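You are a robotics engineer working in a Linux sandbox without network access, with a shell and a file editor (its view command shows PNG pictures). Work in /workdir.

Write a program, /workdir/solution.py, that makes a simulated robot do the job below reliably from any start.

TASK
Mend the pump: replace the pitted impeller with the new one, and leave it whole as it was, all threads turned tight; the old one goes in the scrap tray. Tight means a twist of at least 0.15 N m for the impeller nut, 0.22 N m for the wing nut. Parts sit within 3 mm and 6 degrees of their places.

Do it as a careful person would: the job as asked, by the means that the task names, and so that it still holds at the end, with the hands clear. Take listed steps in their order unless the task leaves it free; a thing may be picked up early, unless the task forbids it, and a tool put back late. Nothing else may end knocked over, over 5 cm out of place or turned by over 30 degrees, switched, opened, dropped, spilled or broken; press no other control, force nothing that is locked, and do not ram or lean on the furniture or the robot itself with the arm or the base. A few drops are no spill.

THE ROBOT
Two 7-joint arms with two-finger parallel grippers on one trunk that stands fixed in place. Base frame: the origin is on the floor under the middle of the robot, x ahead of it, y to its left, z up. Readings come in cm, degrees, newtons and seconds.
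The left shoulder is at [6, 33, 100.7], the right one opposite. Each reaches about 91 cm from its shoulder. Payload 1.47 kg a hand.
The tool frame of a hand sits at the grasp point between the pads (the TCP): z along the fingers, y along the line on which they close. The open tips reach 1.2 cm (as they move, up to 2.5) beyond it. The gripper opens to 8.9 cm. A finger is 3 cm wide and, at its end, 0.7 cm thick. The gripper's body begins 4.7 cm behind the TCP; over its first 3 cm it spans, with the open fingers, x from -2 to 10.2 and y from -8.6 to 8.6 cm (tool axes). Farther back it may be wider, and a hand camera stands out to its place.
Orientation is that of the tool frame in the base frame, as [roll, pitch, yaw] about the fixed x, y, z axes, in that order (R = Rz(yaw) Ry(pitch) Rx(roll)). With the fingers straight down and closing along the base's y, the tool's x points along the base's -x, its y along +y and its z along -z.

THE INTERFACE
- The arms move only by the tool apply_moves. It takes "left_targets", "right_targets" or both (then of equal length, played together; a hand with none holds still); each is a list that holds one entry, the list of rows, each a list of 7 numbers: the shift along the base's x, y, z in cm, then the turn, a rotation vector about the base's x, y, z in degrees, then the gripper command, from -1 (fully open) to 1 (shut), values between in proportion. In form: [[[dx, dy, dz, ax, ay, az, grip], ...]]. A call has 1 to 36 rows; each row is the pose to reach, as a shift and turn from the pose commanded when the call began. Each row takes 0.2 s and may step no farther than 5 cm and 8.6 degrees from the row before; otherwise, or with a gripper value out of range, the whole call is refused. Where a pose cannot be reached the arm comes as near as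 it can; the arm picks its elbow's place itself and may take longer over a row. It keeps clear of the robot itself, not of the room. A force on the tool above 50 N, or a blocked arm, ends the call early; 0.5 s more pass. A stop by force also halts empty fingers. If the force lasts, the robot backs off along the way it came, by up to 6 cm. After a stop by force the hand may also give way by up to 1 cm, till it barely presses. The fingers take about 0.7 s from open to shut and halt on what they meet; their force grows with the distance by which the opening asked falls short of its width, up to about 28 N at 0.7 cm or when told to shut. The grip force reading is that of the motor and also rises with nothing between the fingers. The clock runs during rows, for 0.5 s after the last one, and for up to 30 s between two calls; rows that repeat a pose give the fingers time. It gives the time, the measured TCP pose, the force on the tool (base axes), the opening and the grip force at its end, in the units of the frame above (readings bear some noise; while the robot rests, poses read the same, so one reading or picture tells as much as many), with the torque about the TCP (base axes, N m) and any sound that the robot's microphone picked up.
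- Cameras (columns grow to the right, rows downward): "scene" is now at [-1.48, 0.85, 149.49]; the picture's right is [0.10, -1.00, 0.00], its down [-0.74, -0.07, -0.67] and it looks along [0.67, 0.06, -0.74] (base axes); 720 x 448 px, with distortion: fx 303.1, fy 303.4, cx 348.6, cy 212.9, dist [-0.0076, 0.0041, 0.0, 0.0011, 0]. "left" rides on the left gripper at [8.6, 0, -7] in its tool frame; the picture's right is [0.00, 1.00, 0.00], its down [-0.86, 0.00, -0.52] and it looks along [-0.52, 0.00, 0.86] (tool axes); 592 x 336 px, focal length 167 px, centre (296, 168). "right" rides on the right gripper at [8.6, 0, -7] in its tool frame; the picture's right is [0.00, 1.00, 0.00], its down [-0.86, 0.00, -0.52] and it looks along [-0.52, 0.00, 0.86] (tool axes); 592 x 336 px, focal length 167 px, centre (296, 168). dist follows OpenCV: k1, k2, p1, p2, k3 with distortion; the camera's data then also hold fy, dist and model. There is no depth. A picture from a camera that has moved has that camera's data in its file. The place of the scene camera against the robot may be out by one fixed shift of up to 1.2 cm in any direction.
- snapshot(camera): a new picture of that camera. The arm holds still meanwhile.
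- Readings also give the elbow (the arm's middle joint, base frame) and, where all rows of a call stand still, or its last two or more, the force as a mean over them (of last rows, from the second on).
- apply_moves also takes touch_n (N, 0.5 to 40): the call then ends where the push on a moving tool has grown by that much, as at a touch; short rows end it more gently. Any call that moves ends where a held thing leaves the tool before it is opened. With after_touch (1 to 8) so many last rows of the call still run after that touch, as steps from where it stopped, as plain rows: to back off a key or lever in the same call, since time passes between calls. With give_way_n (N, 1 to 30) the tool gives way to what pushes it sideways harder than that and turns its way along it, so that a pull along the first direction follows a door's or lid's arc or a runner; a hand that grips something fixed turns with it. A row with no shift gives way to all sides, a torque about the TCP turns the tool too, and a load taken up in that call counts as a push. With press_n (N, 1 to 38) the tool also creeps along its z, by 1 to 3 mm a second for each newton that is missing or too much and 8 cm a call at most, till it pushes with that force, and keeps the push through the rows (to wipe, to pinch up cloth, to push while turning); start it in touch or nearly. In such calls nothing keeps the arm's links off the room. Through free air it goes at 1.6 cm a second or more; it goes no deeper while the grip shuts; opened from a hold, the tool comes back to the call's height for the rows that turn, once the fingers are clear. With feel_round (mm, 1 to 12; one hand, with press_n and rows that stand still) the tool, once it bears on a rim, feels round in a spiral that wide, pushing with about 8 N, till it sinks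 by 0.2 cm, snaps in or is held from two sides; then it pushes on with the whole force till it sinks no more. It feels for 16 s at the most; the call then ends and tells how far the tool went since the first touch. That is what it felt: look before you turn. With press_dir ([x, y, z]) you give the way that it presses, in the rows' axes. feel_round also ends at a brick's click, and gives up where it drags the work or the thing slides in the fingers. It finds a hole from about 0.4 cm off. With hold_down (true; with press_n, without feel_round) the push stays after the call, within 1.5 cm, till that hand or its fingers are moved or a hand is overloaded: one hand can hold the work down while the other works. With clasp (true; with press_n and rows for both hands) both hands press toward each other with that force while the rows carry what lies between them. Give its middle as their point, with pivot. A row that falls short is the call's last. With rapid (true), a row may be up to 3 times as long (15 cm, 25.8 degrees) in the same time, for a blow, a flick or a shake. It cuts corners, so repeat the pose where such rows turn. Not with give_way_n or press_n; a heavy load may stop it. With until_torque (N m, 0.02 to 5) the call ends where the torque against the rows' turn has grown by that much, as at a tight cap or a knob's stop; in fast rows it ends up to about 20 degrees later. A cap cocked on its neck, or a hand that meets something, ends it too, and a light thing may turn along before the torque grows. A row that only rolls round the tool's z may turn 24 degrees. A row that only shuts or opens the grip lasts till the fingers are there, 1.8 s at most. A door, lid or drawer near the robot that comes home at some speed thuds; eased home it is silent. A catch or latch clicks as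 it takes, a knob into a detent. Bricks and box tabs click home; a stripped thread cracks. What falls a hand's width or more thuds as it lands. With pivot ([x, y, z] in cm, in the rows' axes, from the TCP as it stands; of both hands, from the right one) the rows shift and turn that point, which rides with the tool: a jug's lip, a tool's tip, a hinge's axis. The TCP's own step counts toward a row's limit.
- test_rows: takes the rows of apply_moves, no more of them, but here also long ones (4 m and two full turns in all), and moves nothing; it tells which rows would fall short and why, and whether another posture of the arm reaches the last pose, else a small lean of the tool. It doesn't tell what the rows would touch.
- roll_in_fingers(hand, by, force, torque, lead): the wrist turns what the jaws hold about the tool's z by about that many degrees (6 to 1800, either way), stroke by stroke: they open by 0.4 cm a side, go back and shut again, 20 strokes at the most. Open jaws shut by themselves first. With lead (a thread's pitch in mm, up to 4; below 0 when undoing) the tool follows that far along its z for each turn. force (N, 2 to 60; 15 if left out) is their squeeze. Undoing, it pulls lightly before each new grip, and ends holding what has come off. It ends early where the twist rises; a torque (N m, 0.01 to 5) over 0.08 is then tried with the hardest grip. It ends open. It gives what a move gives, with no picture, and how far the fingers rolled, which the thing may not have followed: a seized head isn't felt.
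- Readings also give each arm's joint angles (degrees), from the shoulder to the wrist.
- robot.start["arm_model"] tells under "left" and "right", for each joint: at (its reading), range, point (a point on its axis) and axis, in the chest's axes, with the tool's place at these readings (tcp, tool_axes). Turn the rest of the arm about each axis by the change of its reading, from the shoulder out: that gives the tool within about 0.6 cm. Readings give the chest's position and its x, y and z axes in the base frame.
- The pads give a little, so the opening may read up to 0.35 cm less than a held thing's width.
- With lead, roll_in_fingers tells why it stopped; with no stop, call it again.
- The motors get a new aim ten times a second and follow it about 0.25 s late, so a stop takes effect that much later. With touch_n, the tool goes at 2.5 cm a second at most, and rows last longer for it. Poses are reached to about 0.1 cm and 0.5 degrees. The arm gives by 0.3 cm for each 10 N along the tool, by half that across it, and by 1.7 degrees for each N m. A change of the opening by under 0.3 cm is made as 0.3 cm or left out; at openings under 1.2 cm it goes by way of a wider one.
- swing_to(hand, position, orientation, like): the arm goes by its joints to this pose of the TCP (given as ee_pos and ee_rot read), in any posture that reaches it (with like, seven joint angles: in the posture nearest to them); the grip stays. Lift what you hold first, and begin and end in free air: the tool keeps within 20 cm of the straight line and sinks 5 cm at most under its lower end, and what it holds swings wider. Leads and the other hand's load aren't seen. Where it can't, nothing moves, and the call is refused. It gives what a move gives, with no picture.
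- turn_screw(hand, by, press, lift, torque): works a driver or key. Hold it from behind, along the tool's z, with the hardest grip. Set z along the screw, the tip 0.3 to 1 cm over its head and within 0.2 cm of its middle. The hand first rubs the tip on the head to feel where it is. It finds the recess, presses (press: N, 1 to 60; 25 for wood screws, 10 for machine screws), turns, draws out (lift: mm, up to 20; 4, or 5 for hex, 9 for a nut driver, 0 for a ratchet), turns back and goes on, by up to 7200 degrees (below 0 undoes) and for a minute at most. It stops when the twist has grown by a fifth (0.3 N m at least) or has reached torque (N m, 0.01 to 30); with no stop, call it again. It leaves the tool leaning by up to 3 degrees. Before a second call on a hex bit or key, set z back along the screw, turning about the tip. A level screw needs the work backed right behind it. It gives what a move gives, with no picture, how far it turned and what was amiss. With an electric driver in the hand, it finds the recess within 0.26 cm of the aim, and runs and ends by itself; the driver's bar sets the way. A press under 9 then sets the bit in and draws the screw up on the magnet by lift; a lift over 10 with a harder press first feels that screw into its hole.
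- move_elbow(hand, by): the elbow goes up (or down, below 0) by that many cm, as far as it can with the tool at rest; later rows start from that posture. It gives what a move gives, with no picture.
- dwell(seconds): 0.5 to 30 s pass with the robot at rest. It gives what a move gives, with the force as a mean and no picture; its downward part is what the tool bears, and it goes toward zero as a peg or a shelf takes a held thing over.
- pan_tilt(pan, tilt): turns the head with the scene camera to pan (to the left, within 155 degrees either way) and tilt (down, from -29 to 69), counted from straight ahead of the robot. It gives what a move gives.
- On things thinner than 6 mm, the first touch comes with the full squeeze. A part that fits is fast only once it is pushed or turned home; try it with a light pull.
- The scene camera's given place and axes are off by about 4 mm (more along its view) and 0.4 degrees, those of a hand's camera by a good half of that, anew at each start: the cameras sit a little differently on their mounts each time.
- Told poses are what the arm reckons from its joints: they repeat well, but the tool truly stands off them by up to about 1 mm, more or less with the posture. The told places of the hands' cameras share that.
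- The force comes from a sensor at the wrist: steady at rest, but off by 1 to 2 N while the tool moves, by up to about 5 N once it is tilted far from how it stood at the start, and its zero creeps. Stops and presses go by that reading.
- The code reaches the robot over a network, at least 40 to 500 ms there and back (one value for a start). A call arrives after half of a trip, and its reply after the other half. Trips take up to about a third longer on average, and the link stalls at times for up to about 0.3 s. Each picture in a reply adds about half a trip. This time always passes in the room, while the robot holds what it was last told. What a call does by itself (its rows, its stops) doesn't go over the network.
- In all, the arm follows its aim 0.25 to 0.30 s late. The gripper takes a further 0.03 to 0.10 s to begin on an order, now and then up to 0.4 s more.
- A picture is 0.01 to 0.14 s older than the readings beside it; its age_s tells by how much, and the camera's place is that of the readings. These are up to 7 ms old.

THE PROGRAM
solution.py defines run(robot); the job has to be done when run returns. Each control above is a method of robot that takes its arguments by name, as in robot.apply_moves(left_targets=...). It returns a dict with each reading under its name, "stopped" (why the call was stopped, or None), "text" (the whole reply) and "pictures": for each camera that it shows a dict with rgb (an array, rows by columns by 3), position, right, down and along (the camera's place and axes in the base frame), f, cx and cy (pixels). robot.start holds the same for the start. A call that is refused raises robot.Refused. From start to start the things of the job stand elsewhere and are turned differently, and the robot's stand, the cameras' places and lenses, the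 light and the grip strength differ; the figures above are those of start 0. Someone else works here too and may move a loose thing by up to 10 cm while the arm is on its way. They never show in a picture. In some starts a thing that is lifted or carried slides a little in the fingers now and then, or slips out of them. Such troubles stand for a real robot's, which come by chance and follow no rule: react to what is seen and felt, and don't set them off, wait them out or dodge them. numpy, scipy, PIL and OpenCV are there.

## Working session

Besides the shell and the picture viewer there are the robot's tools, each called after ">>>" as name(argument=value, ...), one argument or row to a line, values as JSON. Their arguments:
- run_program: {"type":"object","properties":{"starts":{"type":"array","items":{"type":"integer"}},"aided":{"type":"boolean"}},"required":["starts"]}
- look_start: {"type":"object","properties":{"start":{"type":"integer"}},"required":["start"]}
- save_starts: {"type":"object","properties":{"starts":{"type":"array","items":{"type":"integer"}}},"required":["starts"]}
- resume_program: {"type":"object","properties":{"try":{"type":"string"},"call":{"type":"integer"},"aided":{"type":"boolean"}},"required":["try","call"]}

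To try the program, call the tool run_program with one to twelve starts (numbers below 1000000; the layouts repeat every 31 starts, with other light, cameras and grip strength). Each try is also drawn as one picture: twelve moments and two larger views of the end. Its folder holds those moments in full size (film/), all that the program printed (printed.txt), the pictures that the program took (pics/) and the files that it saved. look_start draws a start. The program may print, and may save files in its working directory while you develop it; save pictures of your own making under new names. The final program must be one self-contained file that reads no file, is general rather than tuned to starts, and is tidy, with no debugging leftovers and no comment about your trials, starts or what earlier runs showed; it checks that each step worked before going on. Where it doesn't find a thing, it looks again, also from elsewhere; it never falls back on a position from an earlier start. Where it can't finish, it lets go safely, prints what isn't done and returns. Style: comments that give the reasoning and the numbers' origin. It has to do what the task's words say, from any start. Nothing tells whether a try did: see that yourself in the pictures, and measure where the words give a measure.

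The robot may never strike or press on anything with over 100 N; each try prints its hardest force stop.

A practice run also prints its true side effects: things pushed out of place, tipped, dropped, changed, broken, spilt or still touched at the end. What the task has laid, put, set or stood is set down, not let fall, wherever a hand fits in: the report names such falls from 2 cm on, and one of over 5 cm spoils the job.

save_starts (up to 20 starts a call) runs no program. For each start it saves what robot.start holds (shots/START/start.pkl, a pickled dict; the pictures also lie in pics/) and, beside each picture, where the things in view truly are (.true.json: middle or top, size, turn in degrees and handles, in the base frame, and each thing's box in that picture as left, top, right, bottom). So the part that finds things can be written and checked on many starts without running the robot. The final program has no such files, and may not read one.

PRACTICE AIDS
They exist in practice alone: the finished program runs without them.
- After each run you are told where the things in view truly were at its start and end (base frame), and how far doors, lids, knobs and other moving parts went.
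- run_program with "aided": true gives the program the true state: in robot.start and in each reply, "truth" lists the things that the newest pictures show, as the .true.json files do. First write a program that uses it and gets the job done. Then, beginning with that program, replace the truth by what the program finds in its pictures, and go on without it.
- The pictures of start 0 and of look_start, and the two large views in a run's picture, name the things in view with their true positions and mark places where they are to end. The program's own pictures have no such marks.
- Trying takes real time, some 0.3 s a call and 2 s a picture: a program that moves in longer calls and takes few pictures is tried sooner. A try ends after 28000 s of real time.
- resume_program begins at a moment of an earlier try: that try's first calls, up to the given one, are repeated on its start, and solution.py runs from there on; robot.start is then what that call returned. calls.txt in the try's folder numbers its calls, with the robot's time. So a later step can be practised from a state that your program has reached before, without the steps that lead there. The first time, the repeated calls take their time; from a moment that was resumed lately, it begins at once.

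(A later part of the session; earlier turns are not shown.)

>>> run_program(
  starts=[100,101,102,103,104,105,106,107,108,109,110,111],
)

```text
start 100: the program ran to its end; ended at 942 s after 403 calls; force stops 0; side effects: none; picture: runs/034_start100/film.png
truly, at the start (base frame, cm): new impeller middle [60.4, -11.8, 75.3], turned -15.0 degrees; pump cover middle [68.0, 0.0, 83.2], turned -90.0 degrees; impeller nut middle [68.0, 0.0, 83.2], turned -90.0 degrees; wing nut middle [68.0, 6.8, 83.4], turned -90.0 degrees; wing nut middle [68.0, -6.8, 83.4], turned -90.0 degrees; scrap tray top [60.3, 15.1, 74.4], turned 17.0 degrees; scrap tray middle [60.3, 15.1, 75.5], turned 17.0 degrees
truly, at the end (base frame, cm): pump cover middle [68.1, 0.0, 83.2], turned -90.0 degrees; impeller nut middle [68.0, 0.0, 83.2], turned -108.0 degrees; wing nut middle [68.0, 6.8, 83.4], turned 80.0 degrees; wing nut middle [68.0, -6.8, 83.4], turned 121.0 degrees; pitted impeller middle [60.3, 14.9, 75.7], turned -120.0 degrees; scrap tray top [60.3, 15.1, 74.4], turned 17.0 degrees; scrap tray middle [60.3, 15.1, 75.5], turned 17.0 degrees
The pump is mended.

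start 101: the program ran to its end; ended at 1223 s after 501 calls; force stops 0; side effects: none; picture: runs/034_start101/film.png
truly, at the start (base frame, cm): new impeller middle [78.1, 0.7, 75.3], turned -103.0 degrees; pump cover middle [68.0, 10.0, 83.2], turned -90.0 degrees; wing nut middle [68.0, 16.8, 83.4], turned -90.0 degrees; wing nut middle [68.0, 3.2, 83.4], turned -90.0 degrees; scrap tray top [69.9, 28.2, 74.4], turned -114.0 degrees; scrap tray middle [69.9, 28.2, 75.5], turned -114.0 degrees
truly, at the end (base frame, cm): pump cover middle [68.0, 10.0, 83.2], turned -89.0 degrees; impeller nut middle [68.0, 10.0, 83.2], turned -68.0 degrees; wing nut middle [68.0, 16.8, 83.4], turned 88.0 degrees; wing nut middle [68.0, 3.2, 83.4], turned 71.0 degrees; pitted impeller middle [70.0, 28.0, 75.7], turned -105.0 degrees; scrap tray top [69.9, 28.2, 74.4], turned -114.0 degrees; scrap tray middle [69.9, 28.2, 75.5], turned -114.0 degrees
Trouble in the step 'take off the first wing nut': it slipped out of the fingers.
Trouble in the step 'fit the cover': it slipped out of the fingers.
The pump is mended.

start 102: the program ran to its end; ended at 1182 s after 451 calls; force stops 0; side effects: none; picture: runs/034_start102/film.png
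truly, at the start (base frame, cm): new impeller middle [57.4, -2.0, 75.3], turned -79.0 degrees; pump cover middle [68.0, 0.0, 83.2], turned -90.0 degrees; impeller nut middle [68.0, 0.0, 83.2], turned -90.0 degrees; wing nut middle [68.0, 6.8, 83.4], turned -90.0 degrees; wing nut middle [68.0, -6.8, 83.4], turned -90.0 degrees; scrap tray top [71.5, 26.8, 74.4], turned -124.0 degrees; scrap tray middle [71.5, 26.8, 75.5], turned -124.0 degrees
truly, at the end (base frame, cm): pump cover middle [68.1, 0.0, 83.2], turned -90.0 degrees; impeller nut middle [68.0, 0.0, 83.2], turned -30.0 degrees; wing nut middle [68.0, 6.8, 83.4], turned 76.0 degrees; wing nut middle [68.0, -6.8, 83.4], turned 121.0 degrees; pitted impeller middle [71.8, 27.1, 75.7], turned -90.0 degrees; scrap tray top [71.5, 26.8, 74.4], turned -124.0 degrees; scrap tray middle [71.5, 26.8, 75.5], turned -124.0 degrees
Trouble in the step 'screw on the impeller nut': it is not where it was.
The pump is mended.

start 103: the program ran to its end; ended at 1026 s after 427 calls; force stops 0; side effects: none; picture: runs/034_start103/film.png
truly, at the start (base frame, cm): new impeller middle [68.6, -24.9, 75.3], turned -157.0 degrees; pump cover middle [68.0, 10.0, 83.2], turned -90.0 degrees; wing nut middle [68.0, 16.8, 83.4], turned -90.0 degrees; wing nut middle [68.0, 3.2, 83.4], turned -90.0 degrees; scrap tray top [62.7, 24.8, 74.4], turned -12.0 degrees
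truly, at the end (base frame, cm): pump cover middle [68.1, 10.0, 83.2], turned -90.0 degrees; impeller nut middle [68.0, 10.0, 83.2], turned -60.0 degrees; wing nut middle [68.0, 16.8, 83.4], turned 87.0 degrees; wing nut middle [68.0, 3.2, 83.4], turned 70.0 degrees; pitted impeller middle [62.6, 25.1, 75.7], turned 75.0 degrees; scrap tray top [62.7, 24.8, 74.4], turned -12.0 degrees; scrap tray middle [62.7, 24.8, 75.5], turned -12.0 degrees
The pump is mended.

start 104: the program ran to its end; ended at 983 s after 430 calls; force stops 0; side effects: none; picture: runs/034_start104/film.png
truly, at the start (base frame, cm): new impeller middle [56.0, -6.5, 75.3], turned -6.0 degrees; pump cover middle [68.0, 0.0, 83.2], turned -90.0 degrees; impeller nut middle [68.0, 0.0, 83.2], turned -90.0 degrees; wing nut middle [68.0, 6.8, 83.4], turned -90.0 degrees; wing nut middle [68.0, -6.8, 83.4], turned -90.0 degrees; scrap tray top [68.0, 20.0, 74.4], turned -143.0 degrees; scrap tray middle [68.0, 20.0, 75.5], turned -143.0 degrees
truly, at the end (base frame, cm): pump cover middle [68.1, 0.0, 83.2], turned -90.0 degrees; wing nut middle [68.0, 6.8, 83.4], turned 77.0 degrees; wing nut middle [68.0, -6.8, 83.4], turned 118.0 degrees; pitted impeller middle [67.9, 20.1, 75.7], turned -90.0 degrees; scrap tray top [68.0, 20.0, 74.4], turned -143.0 degrees; scrap tray middle [68.0, 20.0, 75.5], turned -143.0 degrees
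The pump is mended.

start 105: the program ran to its end; ended at 1183 s after 483 calls; force stops 0; side effects: none; picture: runs/034_start105/film.png
truly, at the start (base frame, cm): new impeller middle [69.7, -23.6, 75.3], turned -108.0 degrees; pump cover middle [68.0, 0.0, 83.2], turned -90.0 degrees; wing nut middle [68.0, 6.8, 83.4], turned -90.0 degrees; wing nut middle [68.0, -6.8, 83.4], turned -90.0 degrees; scrap tray top [68.5, 21.2, 74.4], turned -104.0 degrees
truly, at the end (base frame, cm): pump cover middle [68.0, 0.0, 83.2], turned -90.0 degrees; impeller nut middle [68.0, 0.0, 83.2], turned -56.0 degrees; wing nut middle [68.0, 6.8, 83.4], turned 78.0 degrees; wing nut middle [68.0, -6.8, 83.4], turned 125.0 degrees; pitted impeller middle [68.6, 21.1, 75.7], turned -90.0 degrees; scrap tray top [68.5, 21.2, 74.4], turned -104.0 degrees; scrap tray middle [68.5, 21.2, 75.5], turned -104.0 degrees
Trouble in the step 'scrap the pitted impeller': it has shifted in the fingers.
Trouble in the step 'fit the new impeller': it slipped out of the fingers.
The pump is mended.

start 106: the program ran to its end; ended at 926 s after 419 calls; force stops 0; side effects: none; picture: runs/034_start106/film.png
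truly, at the start (base frame, cm): new impeller middle [56.0, -9.2, 75.3], turned 10.0 degrees; pump cover middle [68.0, -10.0, 83.2], turned -90.0 degrees; impeller nut middle [68.0, -10.0, 83.2], turned -90.0 degrees; wing nut middle [68.0, -3.2, 83.4], turned -90.0 degrees; wing nut middle [68.0, -16.8, 83.4], turned -90.0 degrees; scrap tray top [70.1, 18.6, 74.4], turned -84.0 degrees; scrap tray middle [70.1, 18.6, 75.5], turned -84.0 degrees
truly, at the end (base frame, cm): pump cover middle [68.0, -10.0, 83.2], turned -90.0 degrees; impeller nut middle [68.0, -10.0, 83.2], turned -83.0 degrees; wing nut middle [68.0, -3.2, 83.4], turned 124.0 degrees; wing nut middle [68.0, -16.8, 83.4], turned 116.0 degrees; pitted impeller middle [70.1, 18.5, 75.7], turned -90.0 degrees; scrap tray top [70.1, 18.6, 74.4], turned -84.0 degrees
The pump is mended.

start 107: the program ran to its end; ended at 908 s after 413 calls; force stops 0; side effects: none; picture: runs/034_start107/film.png
truly, at the start (base frame, cm): new impeller middle [60.8, -21.2, 75.3], turned 17.0 degrees; pump cover middle [68.0, -10.0, 83.2], turned -90.0 degrees; wing nut middle [68.0, -3.2, 83.4], turned -90.0 degrees; wing nut middle [68.0, -16.8, 83.4], turned -90.0 degrees; scrap tray top [76.7, 12.1, 74.4], turned -117.0 degrees
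truly, at the end (base frame, cm): pump cover middle [68.1, -10.1, 83.2], turned -90.0 degrees; impeller nut middle [68.0, -10.0, 83.2], turned -48.0 degrees; wing nut middle [68.0, -3.2, 83.4], turned 127.0 degrees; wing nut middle [68.0, -16.8, 83.4], turned 111.0 degrees; pitted impeller middle [76.8, 12.0, 75.7], turned 94.0 degrees; scrap tray top [76.7, 12.1, 74.4], turned -117.0 degrees
The pump is mended.

start 108: the program ran to its end; ended at 1167 s after 488 calls; force stops 0; side effects: none; picture: runs/034_start108/film.png
truly, at the start (base frame, cm): new impeller middle [73.5, -10.3, 75.3], turned 143.0 degrees; pump cover middle [68.0, 0.0, 83.2], turned -90.0 degrees; impeller nut middle [68.0, 0.0, 83.2], turned -90.0 degrees; wing nut middle [68.0, 6.8, 83.4], turned -90.0 degrees; wing nut middle [68.0, -6.8, 83.4], turned -90.0 degrees; scrap tray top [69.2, 15.6, 74.4], turned -90.0 degrees
truly, at the end (base frame, cm): pump cover middle [68.1, 0.0, 83.2], turned -90.0 degrees; impeller nut middle [68.0, 0.0, 83.2], turned -64.0 degrees; wing nut middle [68.0, 6.8, 83.4], turned -103.0 degrees; wing nut middle [68.0, -6.8, 83.4], turned 122.0 degrees; pitted impeller middle [69.2, 15.4, 75.7], turned 45.0 degrees; scrap tray top [69.2, 15.6, 74.4], turned -90.0 degrees
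Trouble in the step 'scrap the pitted impeller': it slipped out of the fingers.
Trouble in the step 'screw on the first wing nut': it slipped out of the fingers.
The pump is mended.

start 109: the program ran to its end; ended at 994 s after 414 calls; force stops 0; side effects: none; picture: runs/034_start109/film.png
truly, at the start (base frame, cm): new impeller middle [55.1, -12.0, 75.3], turned 146.0 degrees; pump cover middle [68.0, 5.0, 83.2], turned -90.0 degrees; impeller nut middle [68.0, 5.0, 83.2], turned -90.0 degrees; wing nut middle [68.0, 11.8, 83.4], turned -90.0 degrees; wing nut middle [68.0, -1.8, 83.4], turned -90.0 degrees; scrap tray top [60.3, 30.4, 74.4], turned -96.0 degrees
truly, at the end (base frame, cm): pump cover middle [68.1, 5.0, 83.2], turned -90.0 degrees; impeller nut middle [68.0, 5.0, 83.2], turned -69.0 degrees; wing nut middle [68.0, 11.8, 83.4], turned 83.0 degrees; wing nut middle [68.0, -1.8, 83.4], turned 125.0 degrees; pitted impeller middle [60.6, 30.5, 75.7], turned -90.0 degrees; scrap tray top [60.3, 30.4, 74.4], turned -96.0 degrees; scrap tray middle [60.3, 30.4, 75.5], turned -96.0 degrees
The pump is mended.

start 110: the program ran to its end; ended at 971 s after 448 calls; force stops 0; side effects: none; picture: runs/034_start110/film.png
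truly, at the start (base frame, cm): new impeller middle [60.4, -14.8, 75.3], turned -140.0 degrees; pump cover middle [68.0, -5.0, 83.2], turned -90.0 degrees; impeller nut middle [68.0, -5.0, 83.2], turned -90.0 degrees; wing nut middle [68.0, 1.8, 83.4], turned -90.0 degrees; wing nut middle [68.0, -11.8, 83.4], turned -90.0 degrees; scrap tray top [67.0, 20.4, 74.4], turned -72.0 degrees; scrap tray middle [67.0, 20.4, 75.5], turned -72.0 degrees
truly, at the end (base frame, cm): pump cover middle [68.1, -5.0, 83.2], turned -90.0 degrees; impeller nut middle [68.0, -5.0, 83.2], turned -80.0 degrees; wing nut middle [68.0, 1.8, 83.4], turned 74.0 degrees; wing nut middle [68.0, -11.8, 83.4], turned 116.0 degrees; pitted impeller middle [67.0, 20.7, 75.7], turned -89.0 degrees; scrap tray top [67.0, 20.4, 74.4], turned -72.0 degrees; scrap tray middle [67.0, 20.4, 75.5], turned -72.0 degrees
The pump is mended.

start 111: the program ran to its end; ended at 1162 s after 473 calls; force stops 0; side effects: none; picture: runs/034_start111/film.png
truly, at the start (base frame, cm): new impeller middle [71.0, -12.9, 75.3], turned -108.0 degrees; pump cover middle [68.0, 10.0, 83.2], turned -90.0 degrees; wing nut middle [68.0, 16.8, 83.4], turned -90.0 degrees; wing nut middle [68.0, 3.2, 83.4], turned -90.0 degrees; scrap tray top [70.5, 25.8, 74.4], turned -102.0 degrees
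truly, at the end (base frame, cm): pump cover middle [68.0, 10.0, 83.2], turned -90.0 degrees; impeller nut middle [68.0, 10.0, 83.2], turned -55.0 degrees; wing nut middle [68.0, 16.8, 83.4], turned 88.0 degrees; wing nut middle [68.0, 3.2, 83.4], turned 73.0 degrees; pitted impeller middle [70.7, 25.6, 75.7], turned 14.0 degrees; scrap tray top [70.5, 25.8, 74.4], turned -102.0 degrees; scrap tray middle [70.5, 25.8, 75.5], turned -102.0 degrees
Trouble in the step 'fit the new impeller': the hand finds no way to it.
The pump is mended.
```

```bash
cd /workdir; ls; ls runs | tail -15; wc -l solution.py; grep -n "truth\|open(\|pickle\|imwrite\|savez" solution.py | head
```

```text
build.sh
dev
lib0.py
m.png
m2.png
mont.py
pics
runs
scen.sh
shots
solution.py
src
start0
summ.py
033_start32
033_start60
033_start9
034_start100
034_start101
034_start102
034_start103
034_start104
034_start105
034_start106
034_start107
034_start108
034_start109
034_start110
034_start111
1555 solution.py
741:    def open(self, opening):
865:        hand.open(max(3.4, part.opening if part else hand.opening + 1.2 * (hand.grip == 1)))
1020:        hand.open(3.0)
1039:        hand.open(opening)
1130:                hand.open(FULL_OPENING)
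1207:            hand.open(part.opening)
1268:        hand.open(part.opening)
1320:        hand.open(part.opening)
1331:        hand.open(part.opening)
1504:        hand.open(part.opening)
```

View /workdir/runs/034_start105/film.png

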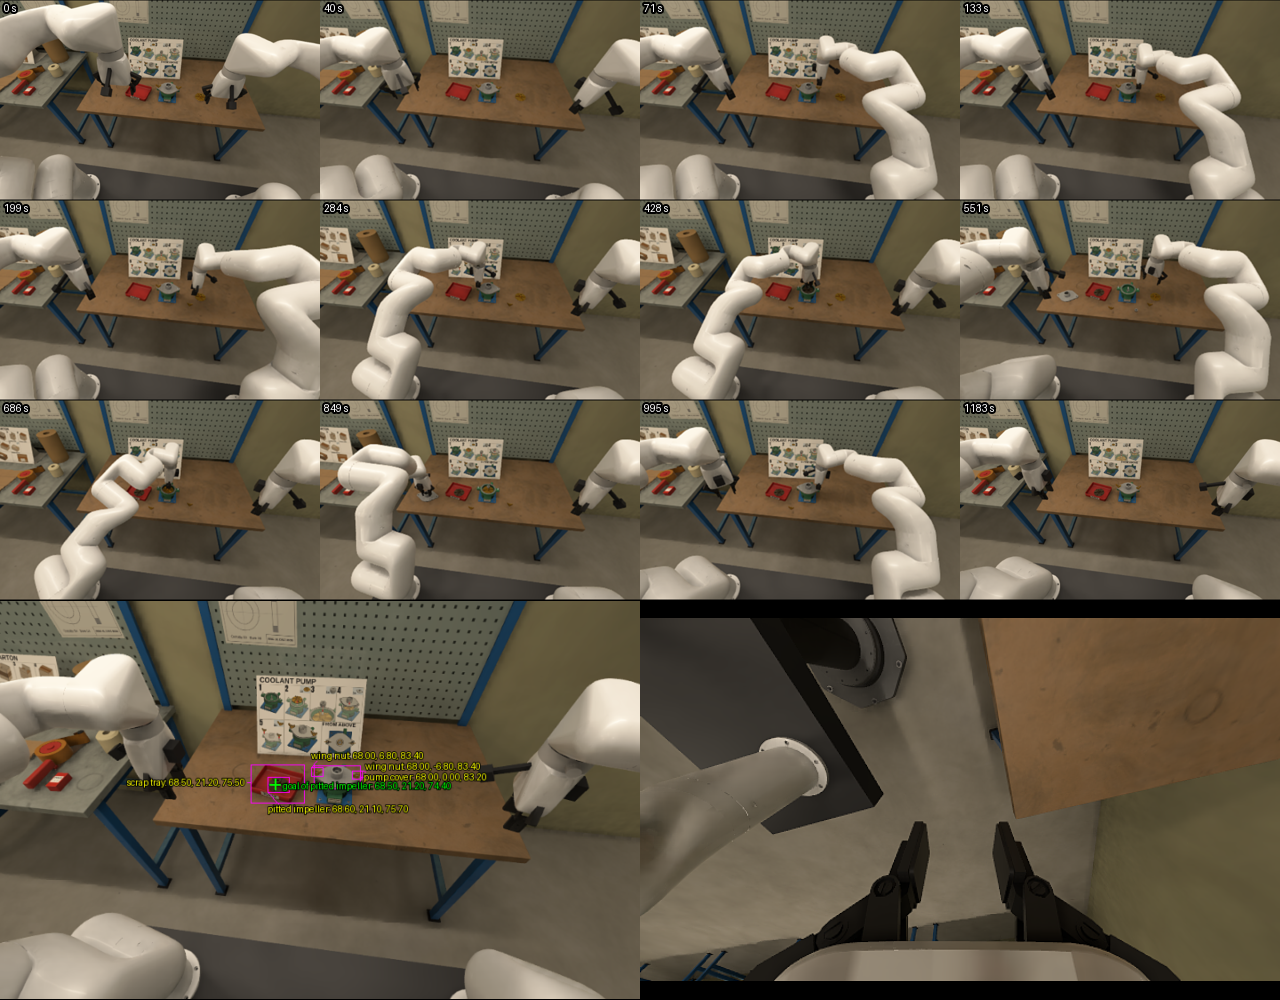

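```bash
cd /workdir; sed -n 1,420p solution.py
```

```text
"""Replace the pitted impeller of the coolant pump with the new one.

The order is that of the leaflet: wing nuts, cover, impeller nut and old impeller come off; the new
impeller, its nut, the cover and the wing nuts go on. Parts wait on the bench in between.

Lengths are in cm, angles in degrees, all in the robot's base frame. A pose is (x, y, z, yaw) of the
middle of a part's foot.
"""
import copy
import itertools

import cv2
import numpy as np
from scipy.optimize import least_squares
from scipy.spatial.transform import Rotation


# ----------------------------------------------------------------------------------------------
# Geometry helpers and the shapes of the parts
# ----------------------------------------------------------------------------------------------

UP = np.array([0.0, 0.0, 1.0])


def wrap(angle, period=360.0):
    """The angle brought within half a period of zero."""
    return (angle + period / 2) % period - period / 2


def heading(angle):
    return np.array([np.cos(np.radians(angle)), np.sin(np.radians(angle))])


def distance(a, b):
    """Distance on the bench, heights aside."""
    return float(np.hypot(a[0] - b[0], a[1] - b[1]))


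def placed(points, pose):
    """Points of a part's own frame in the base frame."""
    c, s = heading(pose[3])
    return np.asarray(points) @ np.array([[c, s, 0], [-s, c, 0], [0, 0, 1]]) + pose[:3]


def finger_reach(opening):
    """How far the fingertips stand beyond the TCP: they swing on 5.5 cm links."""
    return np.sqrt(5.467 ** 2 - (opening / 2 - 0.935) ** 2) - 3.0


def circle(radius, z, x=0.0, corners=48, start=0.0):
    return np.array([[x, 0, z] + radius * np.append(heading(start + 360 * i / corners), 0)
                     for i in range(corners)])


def cylinder(radius, foot, top, x=0.0):
    return np.vstack([circle(radius, foot, x), circle(radius, top, x)])


def box(xs, ys, zs):
    return np.array([[x, y, z] for x in xs for y in ys for z in zs], float)


class Shape:
    """A part as the cameras and the fingers meet it.

    solids: convex bodies (as their corners) whose joint outline is the part's outline.
    holes: rims that are dark inside, counterclockwise as seen from outside.
    level: the height over its foot at which most of its outline lies.
    period: the turn after which its outline repeats (0: it is round).
    """

    def __init__(self, colour, solids, holes, level, period):
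        self.colour, self.solids, self.holes = colour, solids, holes
        self.level, self.period = level, period
        corners = np.vstack(solids)
        self.radius = float(np.hypot(corners[:, 0], corners[:, 1]).max())
        self.height = float(corners[:, 2].max())


# The sizes below were measured in close pictures of the parts; rounded edges count as a little less.
STUD_SPAN = 6.8
WING = np.array([[x, y, z] for y in (-0.17, 0.17)
                 for x, z in ((0.6, 0.25), (0.96, 0.25), (1.88, 1.3), (1.82, 2.04), (1.56, 2.2), (0.6, 1.24))])
WING_NUT = Shape("brass", [np.vstack([circle(0.8, 0), circle(0.68, 1.27)]), WING, WING * [-1, 1, 1]],
                 [circle(0.41, 1.27)], level=1.2, period=180)
COVER = Shape("steel", [np.vstack([cylinder(5.36, 0.43, 0.88), cylinder(1.17, 0.43, 0.88, STUD_SPAN),
                                   cylinder(1.17, 0.43, 0.88, -STUD_SPAN)]), cylinder(2.1, 0.88, 3.55)],
              [circle(1.5, 3.54)], level=0.9, period=180)
# The nut has a collar at its foot. Standing, its bright side mirrors the bench, so that only the end
# that is uppermost has an outline to rely on.
NUT_HOLES = [circle(0.42, 1.58), circle(0.42, 0)[::-1]]
WHOLE_NUT = Shape("steel", [cylinder(0.8, 0, 0.4), cylinder(1.06, 0.4, 1.58)], NUT_HOLES, level=1, period=0)
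NUT = Shape("steel", [cylinder(1.06, 1.2, 1.58)], NUT_HOLES, level=1.5, period=0)
NUT_FOOT = Shape("steel", [cylinder(0.8, 0, 0.4), cylinder(1.06, 0.4, 0.73)], NUT_HOLES, level=1.3, period=0)
NEW_IMPELLER, OLD_IMPELLER = (
    Shape(colour, [cylinder(3.78, 0, 0.23), cylinder(1.08, 0.23, 2.55)],
          [circle(0.585, 2.52, corners=6, start=30)], level=0.2, period=0) for colour in ("brass", "rust"))
TRAY = Shape("red", [box((-7.9, 7.9), (-6.4, 6.4), (0, 3))], [], level=2, period=180)
TRAY_FLOOR = 0.4
TRAY_RIM = np.vstack([box((-8, 8), np.linspace(-6.5, 6.5, 11), (3,)), box(np.linspace(-8, 8, 13), (-6.5, 6.5), (3,))])

# The pump's pose is that of its cover. It stands this high over the bench; the boss is its top.
PUMP_HEIGHT = 7.4
BOSS_TOP = 3.6
STUD_TOP = 1.75
# The pump's body: housing, ears, the spout or the junction box on either side, and the foot plate.
PUMP_SOLIDS = [cylinder(5.6, -PUMP_HEIGHT, 0.5), box((-8.7, 8.7), (-1.2, 1.2), (-1, 0.5)),
               box((-STUD_SPAN, STUD_SPAN), (-0.4, 0.4), (0, STUD_TOP)), box((-3.2, 3.2), (-7.9, 7.9), (-3, -0.2)),
               box((-6.2, 6.2), (-6.2, 6.2), (-PUMP_HEIGHT, -6.2))]
# Points on its upper side, for keeping clear.
PUMP_BODY = np.vstack([circle(5.6, 0.5), box(np.linspace(-8.7, 8.7, 13), (-1.2, 1.2), (0.5,)),
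                       box((-STUD_SPAN, 0, STUD_SPAN), (0,), (STUD_TOP,)),
                       box(np.linspace(-3.2, 3.2, 5), (-7.9, -6.7, 6.7, 7.9), (-0.2,)),
                       box(np.linspace(-6.2, 6.2, 9), np.linspace(-6.2, 6.2, 9), (-6.2,))])
# Both threads are right-handed M8 x 1.25: a nut is free once its foot is about level with the tip.
LEAD = 0.125 / 360


class Part:
    """A part that is handled.

    seat: its pose on the pump, in the pump's frame.
    width: the opening read when it is held; opening: the one to come down on it with.
    bite: how high over its foot the fingertips end. That keeps them 0.2 cm or more off what it sits on.
    grip_yaw: the hand's yaw against the part's, give or take half a turn (None: any).
    thread: how far its foot rises before it is free; tight: the twist that the task asks for.
    """

    def __init__(self, name, shape, seat, width, opening, bite, grip_yaw=None, thread=0.0, tight=0.0):
        self.name, self.shape, self.seat = name, shape, np.array(seat, float)
        self.width, self.opening, self.bite, self.grip_yaw = width, opening, bite, grip_yaw
        self.thread, self.tight = thread, tight
        self.pose = None  # where it was last seen or let go
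        self.upright, self.tilt = self, 0
        self.postures = []  # how it may lie after a fall

    def may_lie(self, shape, grip, opening, *leans):
        """Add postures, each given as (spin, tilt): the shape spun about its axis, then leaned toward +x.

        Each is a part of its own, whose origin lies under the point of its axis at the height grip,
        level with its lowest corner. One that lies on its side is taken with its top toward the camera.
        """
        for spin, tilt in leans:
            turn = Rotation.from_euler("zy", [spin, tilt], degrees=True)
            middle = turn.apply(grip * UP)
            origin = np.append(middle[:2], min(0, turn.apply(np.vstack(shape.solids + shape.holes))[:, 2].min()))
            solids, holes = ([turn.apply(corners) - origin for corners in bodies]
                             for bodies in (shape.solids, shape.holes))
            posture = copy.copy(self)
            posture.shape = Shape(shape.colour, solids, holes, shape.level, 360 if tilt % 180 else shape.period)
            posture.tilt, posture.opening, posture.bite = tilt, opening, max(0, middle[2] - origin[2] - 0.7)
            if tilt:
                posture.grip_yaw = 180 if 45 < tilt < 180 else None
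            self.postures.append(posture)

    def hand_yaw(self, near):
        """The yaw for taking it as it stands that is nearest to the given one."""
        return near if self.grip_yaw is None else near + wrap(self.pose[3] + self.grip_yaw - near, 180)

    def grasp_point(self, foot, rotation):
        """The TCP for taking it there. The corner of a tilted finger, 1.5 cm off its middle, dips."""
        along = rotation.apply(UP)
        return foot[:3] + UP * (self.bite + 1.5 * np.hypot(*along[:2])) - finger_reach(self.width) * along

# ----------------------------------------------------------------------------------------------
# Seeing
# ----------------------------------------------------------------------------------------------

# Colours are told apart by u = log(R/G) and v = log(G/B), which shadows leave alone. The bench top
# fills most of every picture and serves as the colour card: each picture is balanced so that the
# wood has its usual colour.
WOOD_U, WOOD_V = 0.22, 0.34


def ramp(x, zero, one):
    return np.clip((x - zero) / (one - zero), 0, 1)


def sample(image, pixels):
    """The image between its pixels, 0 outside of it."""
    pixels = np.float32(pixels)
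    return cv2.remap(image, pixels[..., 0], pixels[..., 1], cv2.INTER_LINEAR)


def fill(mask, corners):
    hull = cv2.convexHull(np.float32(np.clip(corners, -1e4, 1e4)))
    cv2.fillConvexPoly(mask, np.int32(np.round(hull * 16)), 1, shift=4)


class View:
    """One picture with its camera.

    mount: the correction of the told camera, as a shift and a turn in the camera's own axes.
    hand: TCP, tool rotation and opening, if the camera rides on a hand that hides part of the view.
    """

    def __init__(self, picture, mount=np.zeros(6), hand=None):
        self.rgb = np.float32(picture["rgb"])
        self.told_place = np.array(picture["position"], float)
        self.told_axes = Rotation.from_matrix(
            np.array([picture["right"], picture["down"], picture["along"]], float).T).as_matrix()
        self.focal = np.array([picture["f"], picture.get("fy", picture["f"])], float)
        self.centre = np.array([picture["cx"], picture["cy"]], float)
        self.lens = picture.get("dist")
        self.remount(mount)
        self.clear = self._unhidden(hand)
        self._balance()
        self._colours = {}

    def remount(self, mount):
        self.place = self.told_place + self.told_axes @ mount[:3]
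        self.axes = self.told_axes @ Rotation.from_rotvec(mount[3:], degrees=True).as_matrix()

    def project(self, points):
        seen = (np.asarray(points, float) - self.place) @ self.axes
        xy = seen[..., :2] / np.maximum(seen[..., 2:], 0.05)
        if self.lens is not None:
            k1, k2, p1, p2, k3 = self.lens
            xy = np.clip(xy, -2, 2)
            x, y = xy[..., 0], xy[..., 1]
            r = x * x + y * y
            radial = 1 + r * (k1 + r * (k2 + r * k3))
            xy = np.stack([x * radial + 2 * p1 * x * y + p2 * (r + 2 * x * x),
                           y * radial + p1 * (r + 2 * y * y) + 2 * p2 * x * y], -1)
        return self.centre + self.focal * xy

    def _unhidden(self, hand):
        """1 where the picture shows the room, 0 on the hand's own fingers and body."""
        hidden = np.zeros(self.rgb.shape[:2], np.uint8)
        if hand is not None:
            tcp, rotation, opening = hand
            pad, tip = opening / 2, finger_reach(opening)
            bodies = [box((-9, 2.3), (-9, 9), (-4.4, -5))]
            for side in (-1, 1):
                fingertip = box((-1.6, 1.6), side * np.array([pad - 0.1, pad + 0.9]), (tip + 0.1, tip - 4))
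                finger = box((-1.7, 1.7), side * np.array([pad, pad + 1.6]), (tip - 1.4, tip - 6))
                knuckle = box((-2, 2), side * np.array([pad - 0.1, pad + 2.4]), (tip - 3.6,))
                root = box((-2, 2), side * np.array([1.5, pad + 5]), (-4.7,))
                bodies += [fingertip, finger, np.vstack([knuckle, root])]
            for body in bodies:
                fill(hidden, self.project(rotation.apply(body) + tcp))
        hidden[[0, 1, -2, -1], :] = hidden[:, [0, 1, -2, -1]] = 1
        return np.float32(1 - hidden)

    def without(self, things):
        """This view with some things, each given as (solids, pose), counted as hidden."""
        hidden = np.zeros(self.clear.shape, np.uint8)
        for solids, pose in things:
            for solid in solids:
                corners = placed(np.vstack([solid, solid - 0.5 * UP]), pose)
                if ((corners - self.place) @ self.axes[:, 2]).min() > 1:
                    fill(hidden, self.project(corners))
        return self._limited(1 - cv2.dilate(hidden, np.ones((5, 5), np.uint8)))

    def of_bench(self):
        """This view with all beyond the bench counted as hidden: the floor is as grey as steel."""
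        ground = np.uint8(np.maximum(self.colour("wood"), self.colour("red")) * self.clear > 0.5)
        ground = cv2.morphologyEx(ground, cv2.MORPH_OPEN, np.ones((3, 3), np.uint8))
        count, labels, stats, _ = cv2.connectedComponentsWithStats(ground)
        areas = stats[1:, cv2.CC_STAT_AREA]
        bench = np.zeros(ground.shape, np.uint8)
        if count > 1:
            fill(bench, np.argwhere(np.isin(labels, 1 + np.flatnonzero(areas > 0.01 * areas.max())))[:, ::-1])
        return self._limited(bench)

    def _limited(self, mask):
        view = copy.copy(self)
        view.clear = self.clear * mask
        return view

    def _balance(self):
        logs = np.log(cv2.GaussianBlur(self.rgb, (0, 0), 0.8) + 3)
        u, v = logs[..., 0] - logs[..., 1], logs[..., 1] - logs[..., 2]
        # The wood is the commonest brown; its colour is so even that the mode is sharp. Under a warm
        # cast grey things look brown too, so the deeper browns count for more.
        brown = (self.clear > 0) & (abs(u - WOOD_U) < 0.17) & (abs(v - WOOD_V) < 0.19) & (logs[..., 1] > 3.5)
        wood = np.array([WOOD_U, WOOD_V, np.log(100)])
        if brown.sum() > 500:
            counts, us, vs = np.histogram2d(u[brown], v[brown], bins=34, weights=np.exp(5 * (u + v)[brown]))
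            i, j = np.unravel_index(cv2.GaussianBlur(counts, (0, 0), 1).argmax(), counts.shape)
            brown &= (abs(u - us[i:i + 2].mean()) < 0.05) & (abs(v - vs[j:j + 2].mean()) < 0.06)
            wood = np.array([np.median(channel[brown]) for channel in (u, v, logs[..., 1])])
        self.u, self.v = np.float32(u - wood[0] + WOOD_U), np.float32(v - wood[1] + WOOD_V)
        self.light = np.float32(np.exp(logs[..., 1] - wood[2]))
        self.rgb = cv2.GaussianBlur(self.rgb, (0, 0), 0.6) / np.float32(np.exp(wood[2]))

    def colour(self, name):
        """How surely each pixel has that colour, from 0 to 1. Limits lie midway between colours."""
        if name not in self._colours:
            u, v, light = self.u, self.v, self.light
            tests = {
                "wood": lambda: [ramp(abs(u - WOOD_U), 0.1, 0.05), ramp(abs(v - WOOD_V), 0.14, 0.08),
                                 ramp(light, 0.3, 0.45)],
                "steel": lambda: [ramp(u + 0.6 * v, 0.36, 0.22), ramp(u, -0.24, -0.12),
                                  ramp(v, -0.25, -0.1), ramp(light, 0.2, 0.35)],
                "brass": lambda: [ramp(v - 0.12 * np.minimum(1, 2 - light), 0.36, 0.62), ramp(u, -0.15, 0),
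                                  ramp(u, 0.95, 0.75)],
                # Rust has the hue of the wood at 0.6 of its brightness. On a log scale that step is
                # the same in the light and in the hand's shadow.
                "rust": lambda: [ramp(np.log(light), 0, -1), ramp(u, -0.1, 0.03), ramp(u, 0.75, 0.55),
                                 ramp(v, 0.85, 0.65)],
                "red": lambda: [ramp(u, 0.5, 0.8), ramp(v, 0.55, 0.35)],
                "green": lambda: [ramp(u, -0.2, -0.4), ramp(v, 0.05, 0.2)],
                "blue": lambda: [ramp(u, -0.15, -0.35), ramp(v, -0.05, -0.2)],
            }[name]()
            self._colours[name] = np.float32(np.min(tests, axis=0))
        return self._colours[name]

    def from_above(self, image, middle, z, half, step):
        """The image as a map of the level z: rows run along x, columns along y."""
        offsets = step * np.arange(-round(half / step), round(half / step) + 1)
        x, y = np.meshgrid(middle[0] + offsets, middle[1] + offsets, indexing="ij")
        return sample(image, self.project(np.stack([x, y, np.full_like(x, z)], -1)))

    def onto_level(self, points, z):
        """Where the sight lines through these points meet the level z."""
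        rays = points - self.place
        return self.place[:2] + rays[:, :2] * ((z - self.place[2]) / np.minimum(rays[:, 2:], -0.5))


def match(views, shape, near, radius, avoid=(), turn=None):
    """Search a level for a part, within radius of the pose near. Gives the score and the pose.

    The score is the share of the part's colour inside its outline less that in a band round it:
    1 for a clean sight. Hidden pixels count for neither. avoid lists (place, radius) to leave out.
    """
    step = max(0.06, shape.radius / 30, radius / 160)
    band = max(2, round(min(0.8, 0.45 * shape.radius) / step))
    margin = round((shape.radius + 1.5 * shape.height) / step) + band
    span = max(1, round(radius / step))
    level = near[2] + shape.level
    half = (span + margin) * step
    maps = [[view.from_above(image, near, level, half, step)
             for image in (view.clear, view.clear * (2 * view.colour(shape.colour) - 1))] for view in views]
    offsets = step * np.arange(-span, span + 1)
    x, y = np.meshgrid(near[0] + offsets, near[1] + offsets, indexing="ij")
    outside = np.hypot(x - near[0], y - near[1]) > radius + step
    for place, clearing in avoid:
        outside |= np.hypot(x - place[0], y - place[1]) < clearing
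    best = (-1.0, np.array(near, float))
    turn = turn or shape.period
    for yaw in near[3] + (np.arange(-turn / 2, turn / 2, shape.period / 24) if shape.period else np.zeros(1)):
        pose = np.append(near[:3], yaw)
        scores = 0
        for view, (clear, votes) in zip(views, maps):
            inner = np.zeros((2 * margin + 1,) * 2, np.uint8)
            for solid in shape.solids:
                fill(inner, (view.onto_level(placed(solid, pose), level) - near[:2])[:, ::-1] / step + margin)
            outer = cv2.dilate(inner, cv2.getStructuringElement(cv2.MORPH_ELLIPSE, (2 * band + 1,) * 2)) - inner
            for sign, zone in ((0.5, inner), (-0.5, outer)):
                zone = np.float32(zone / max(1, zone.sum()))
                seen = np.maximum(cv2.matchTemplate(clear, zone, cv2.TM_CCORR), 0.45)
                scores = scores + sign * cv2.matchTemplate(votes, zone, cv2.TM_CCORR) / seen / len(views)
        scores[outside] = -1
        i, j = np.unravel_index(scores.argmax(), scores.shape)
        if scores[i, j] > best[0]:
            best = (float(scores[i, j]), pose + [offsets[i], offsets[j], 0, 0])
    return best


def along_outline(view, corners, pose):
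    """Points 1.5 px apart on the outline of a convex body, with the outward normals in the picture."""
    pixels = view.project(placed(corners, pose))
    order = cv2.convexHull(np.float32(pixels), returnPoints=False)[:, 0]
    order = np.append(order, order[0])
    sides = np.diff(pixels[order], axis=0)
    lengths = np.maximum(np.linalg.norm(sides, axis=1), 1e-6)
    ends = np.append(0, np.cumsum(lengths))
    spots = np.arange(0.5, ends[-1], max(1.5, ends[-1] / 400))
    k = np.searchsorted(ends, spots, side="right") - 1
    share = ((spots - ends[k]) / lengths[k])[:, None]
    points = corners[order[k]] * (1 - share) + corners[order[k + 1]] * share
    normals = sides[k][:, ::-1] * [1, -1] / lengths[k, None]
    normals *= np.sign(np.sum(normals * (pixels[order[k]] - pixels.mean(0)), axis=1))[:, None]
    return points, normals


def open_holes(view, shape, pose):
    """The holes that face the camera and cover a few pixels."""
    return [hole for hole in shape.holes if cv2.contourArea(np.float32(view.project(placed(hole, pose))), True) < -6]


def hole_darkness(views, shape, pose):
    """How much darker the part's holes are than the faces round them, from -1 to 1."""
    total = 0.0
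    for view in views:
        for hole in open_holes(view, shape, pose):
            middle = hole.mean(0)
            rings = placed([middle + size * (hole - middle) for size in (0.4, 1.55)], pose)
            inside, around = np.median(np.log(sample(view.rgb, view.project(rings)).sum(2) + 0.1), axis=1)
            total += np.tanh(2 * (around - inside))
    return total / len(views)


def find_edges(view, shape, pose, reach):
    """Pair points on the part's outline and holes with the edges within reach (px) of them.

    Gives the points in the part's frame, their normals, the edges' pixels and a weight for each.
    """
    steps = np.arange(-reach - 2, reach + 2.1, 0.5)
    covers = []
    for solid in shape.solids:
        covers.append(np.zeros(view.clear.shape, np.float32))
        fill(covers[-1], view.project(placed(solid, pose)))
    covered = np.sum(covers, axis=0)
    found = []
    for index, corners in enumerate(shape.solids + open_holes(view, shape, pose)):
        points, normals = along_outline(view, corners, pose)
        if not len(points):
            continue
        pixels = view.project(placed(points, pose))
        across = pixels[:, None] + steps[:, None] * normals[:, None]
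        rgb = sample(view.rgb, across)
        slope = np.linalg.norm(rgb[:, 6:-2] - rgb[:, 2:-6], axis=2)
        if index < len(covers):
            visible = sample(covered - covers[index], (pixels + 1.5 * normals)[None])[0] < 0.1
            inside = sample(view.colour(shape.colour), across)
        else:
            visible = True
            inside = -np.log(rgb.sum(2) + 0.1)
```

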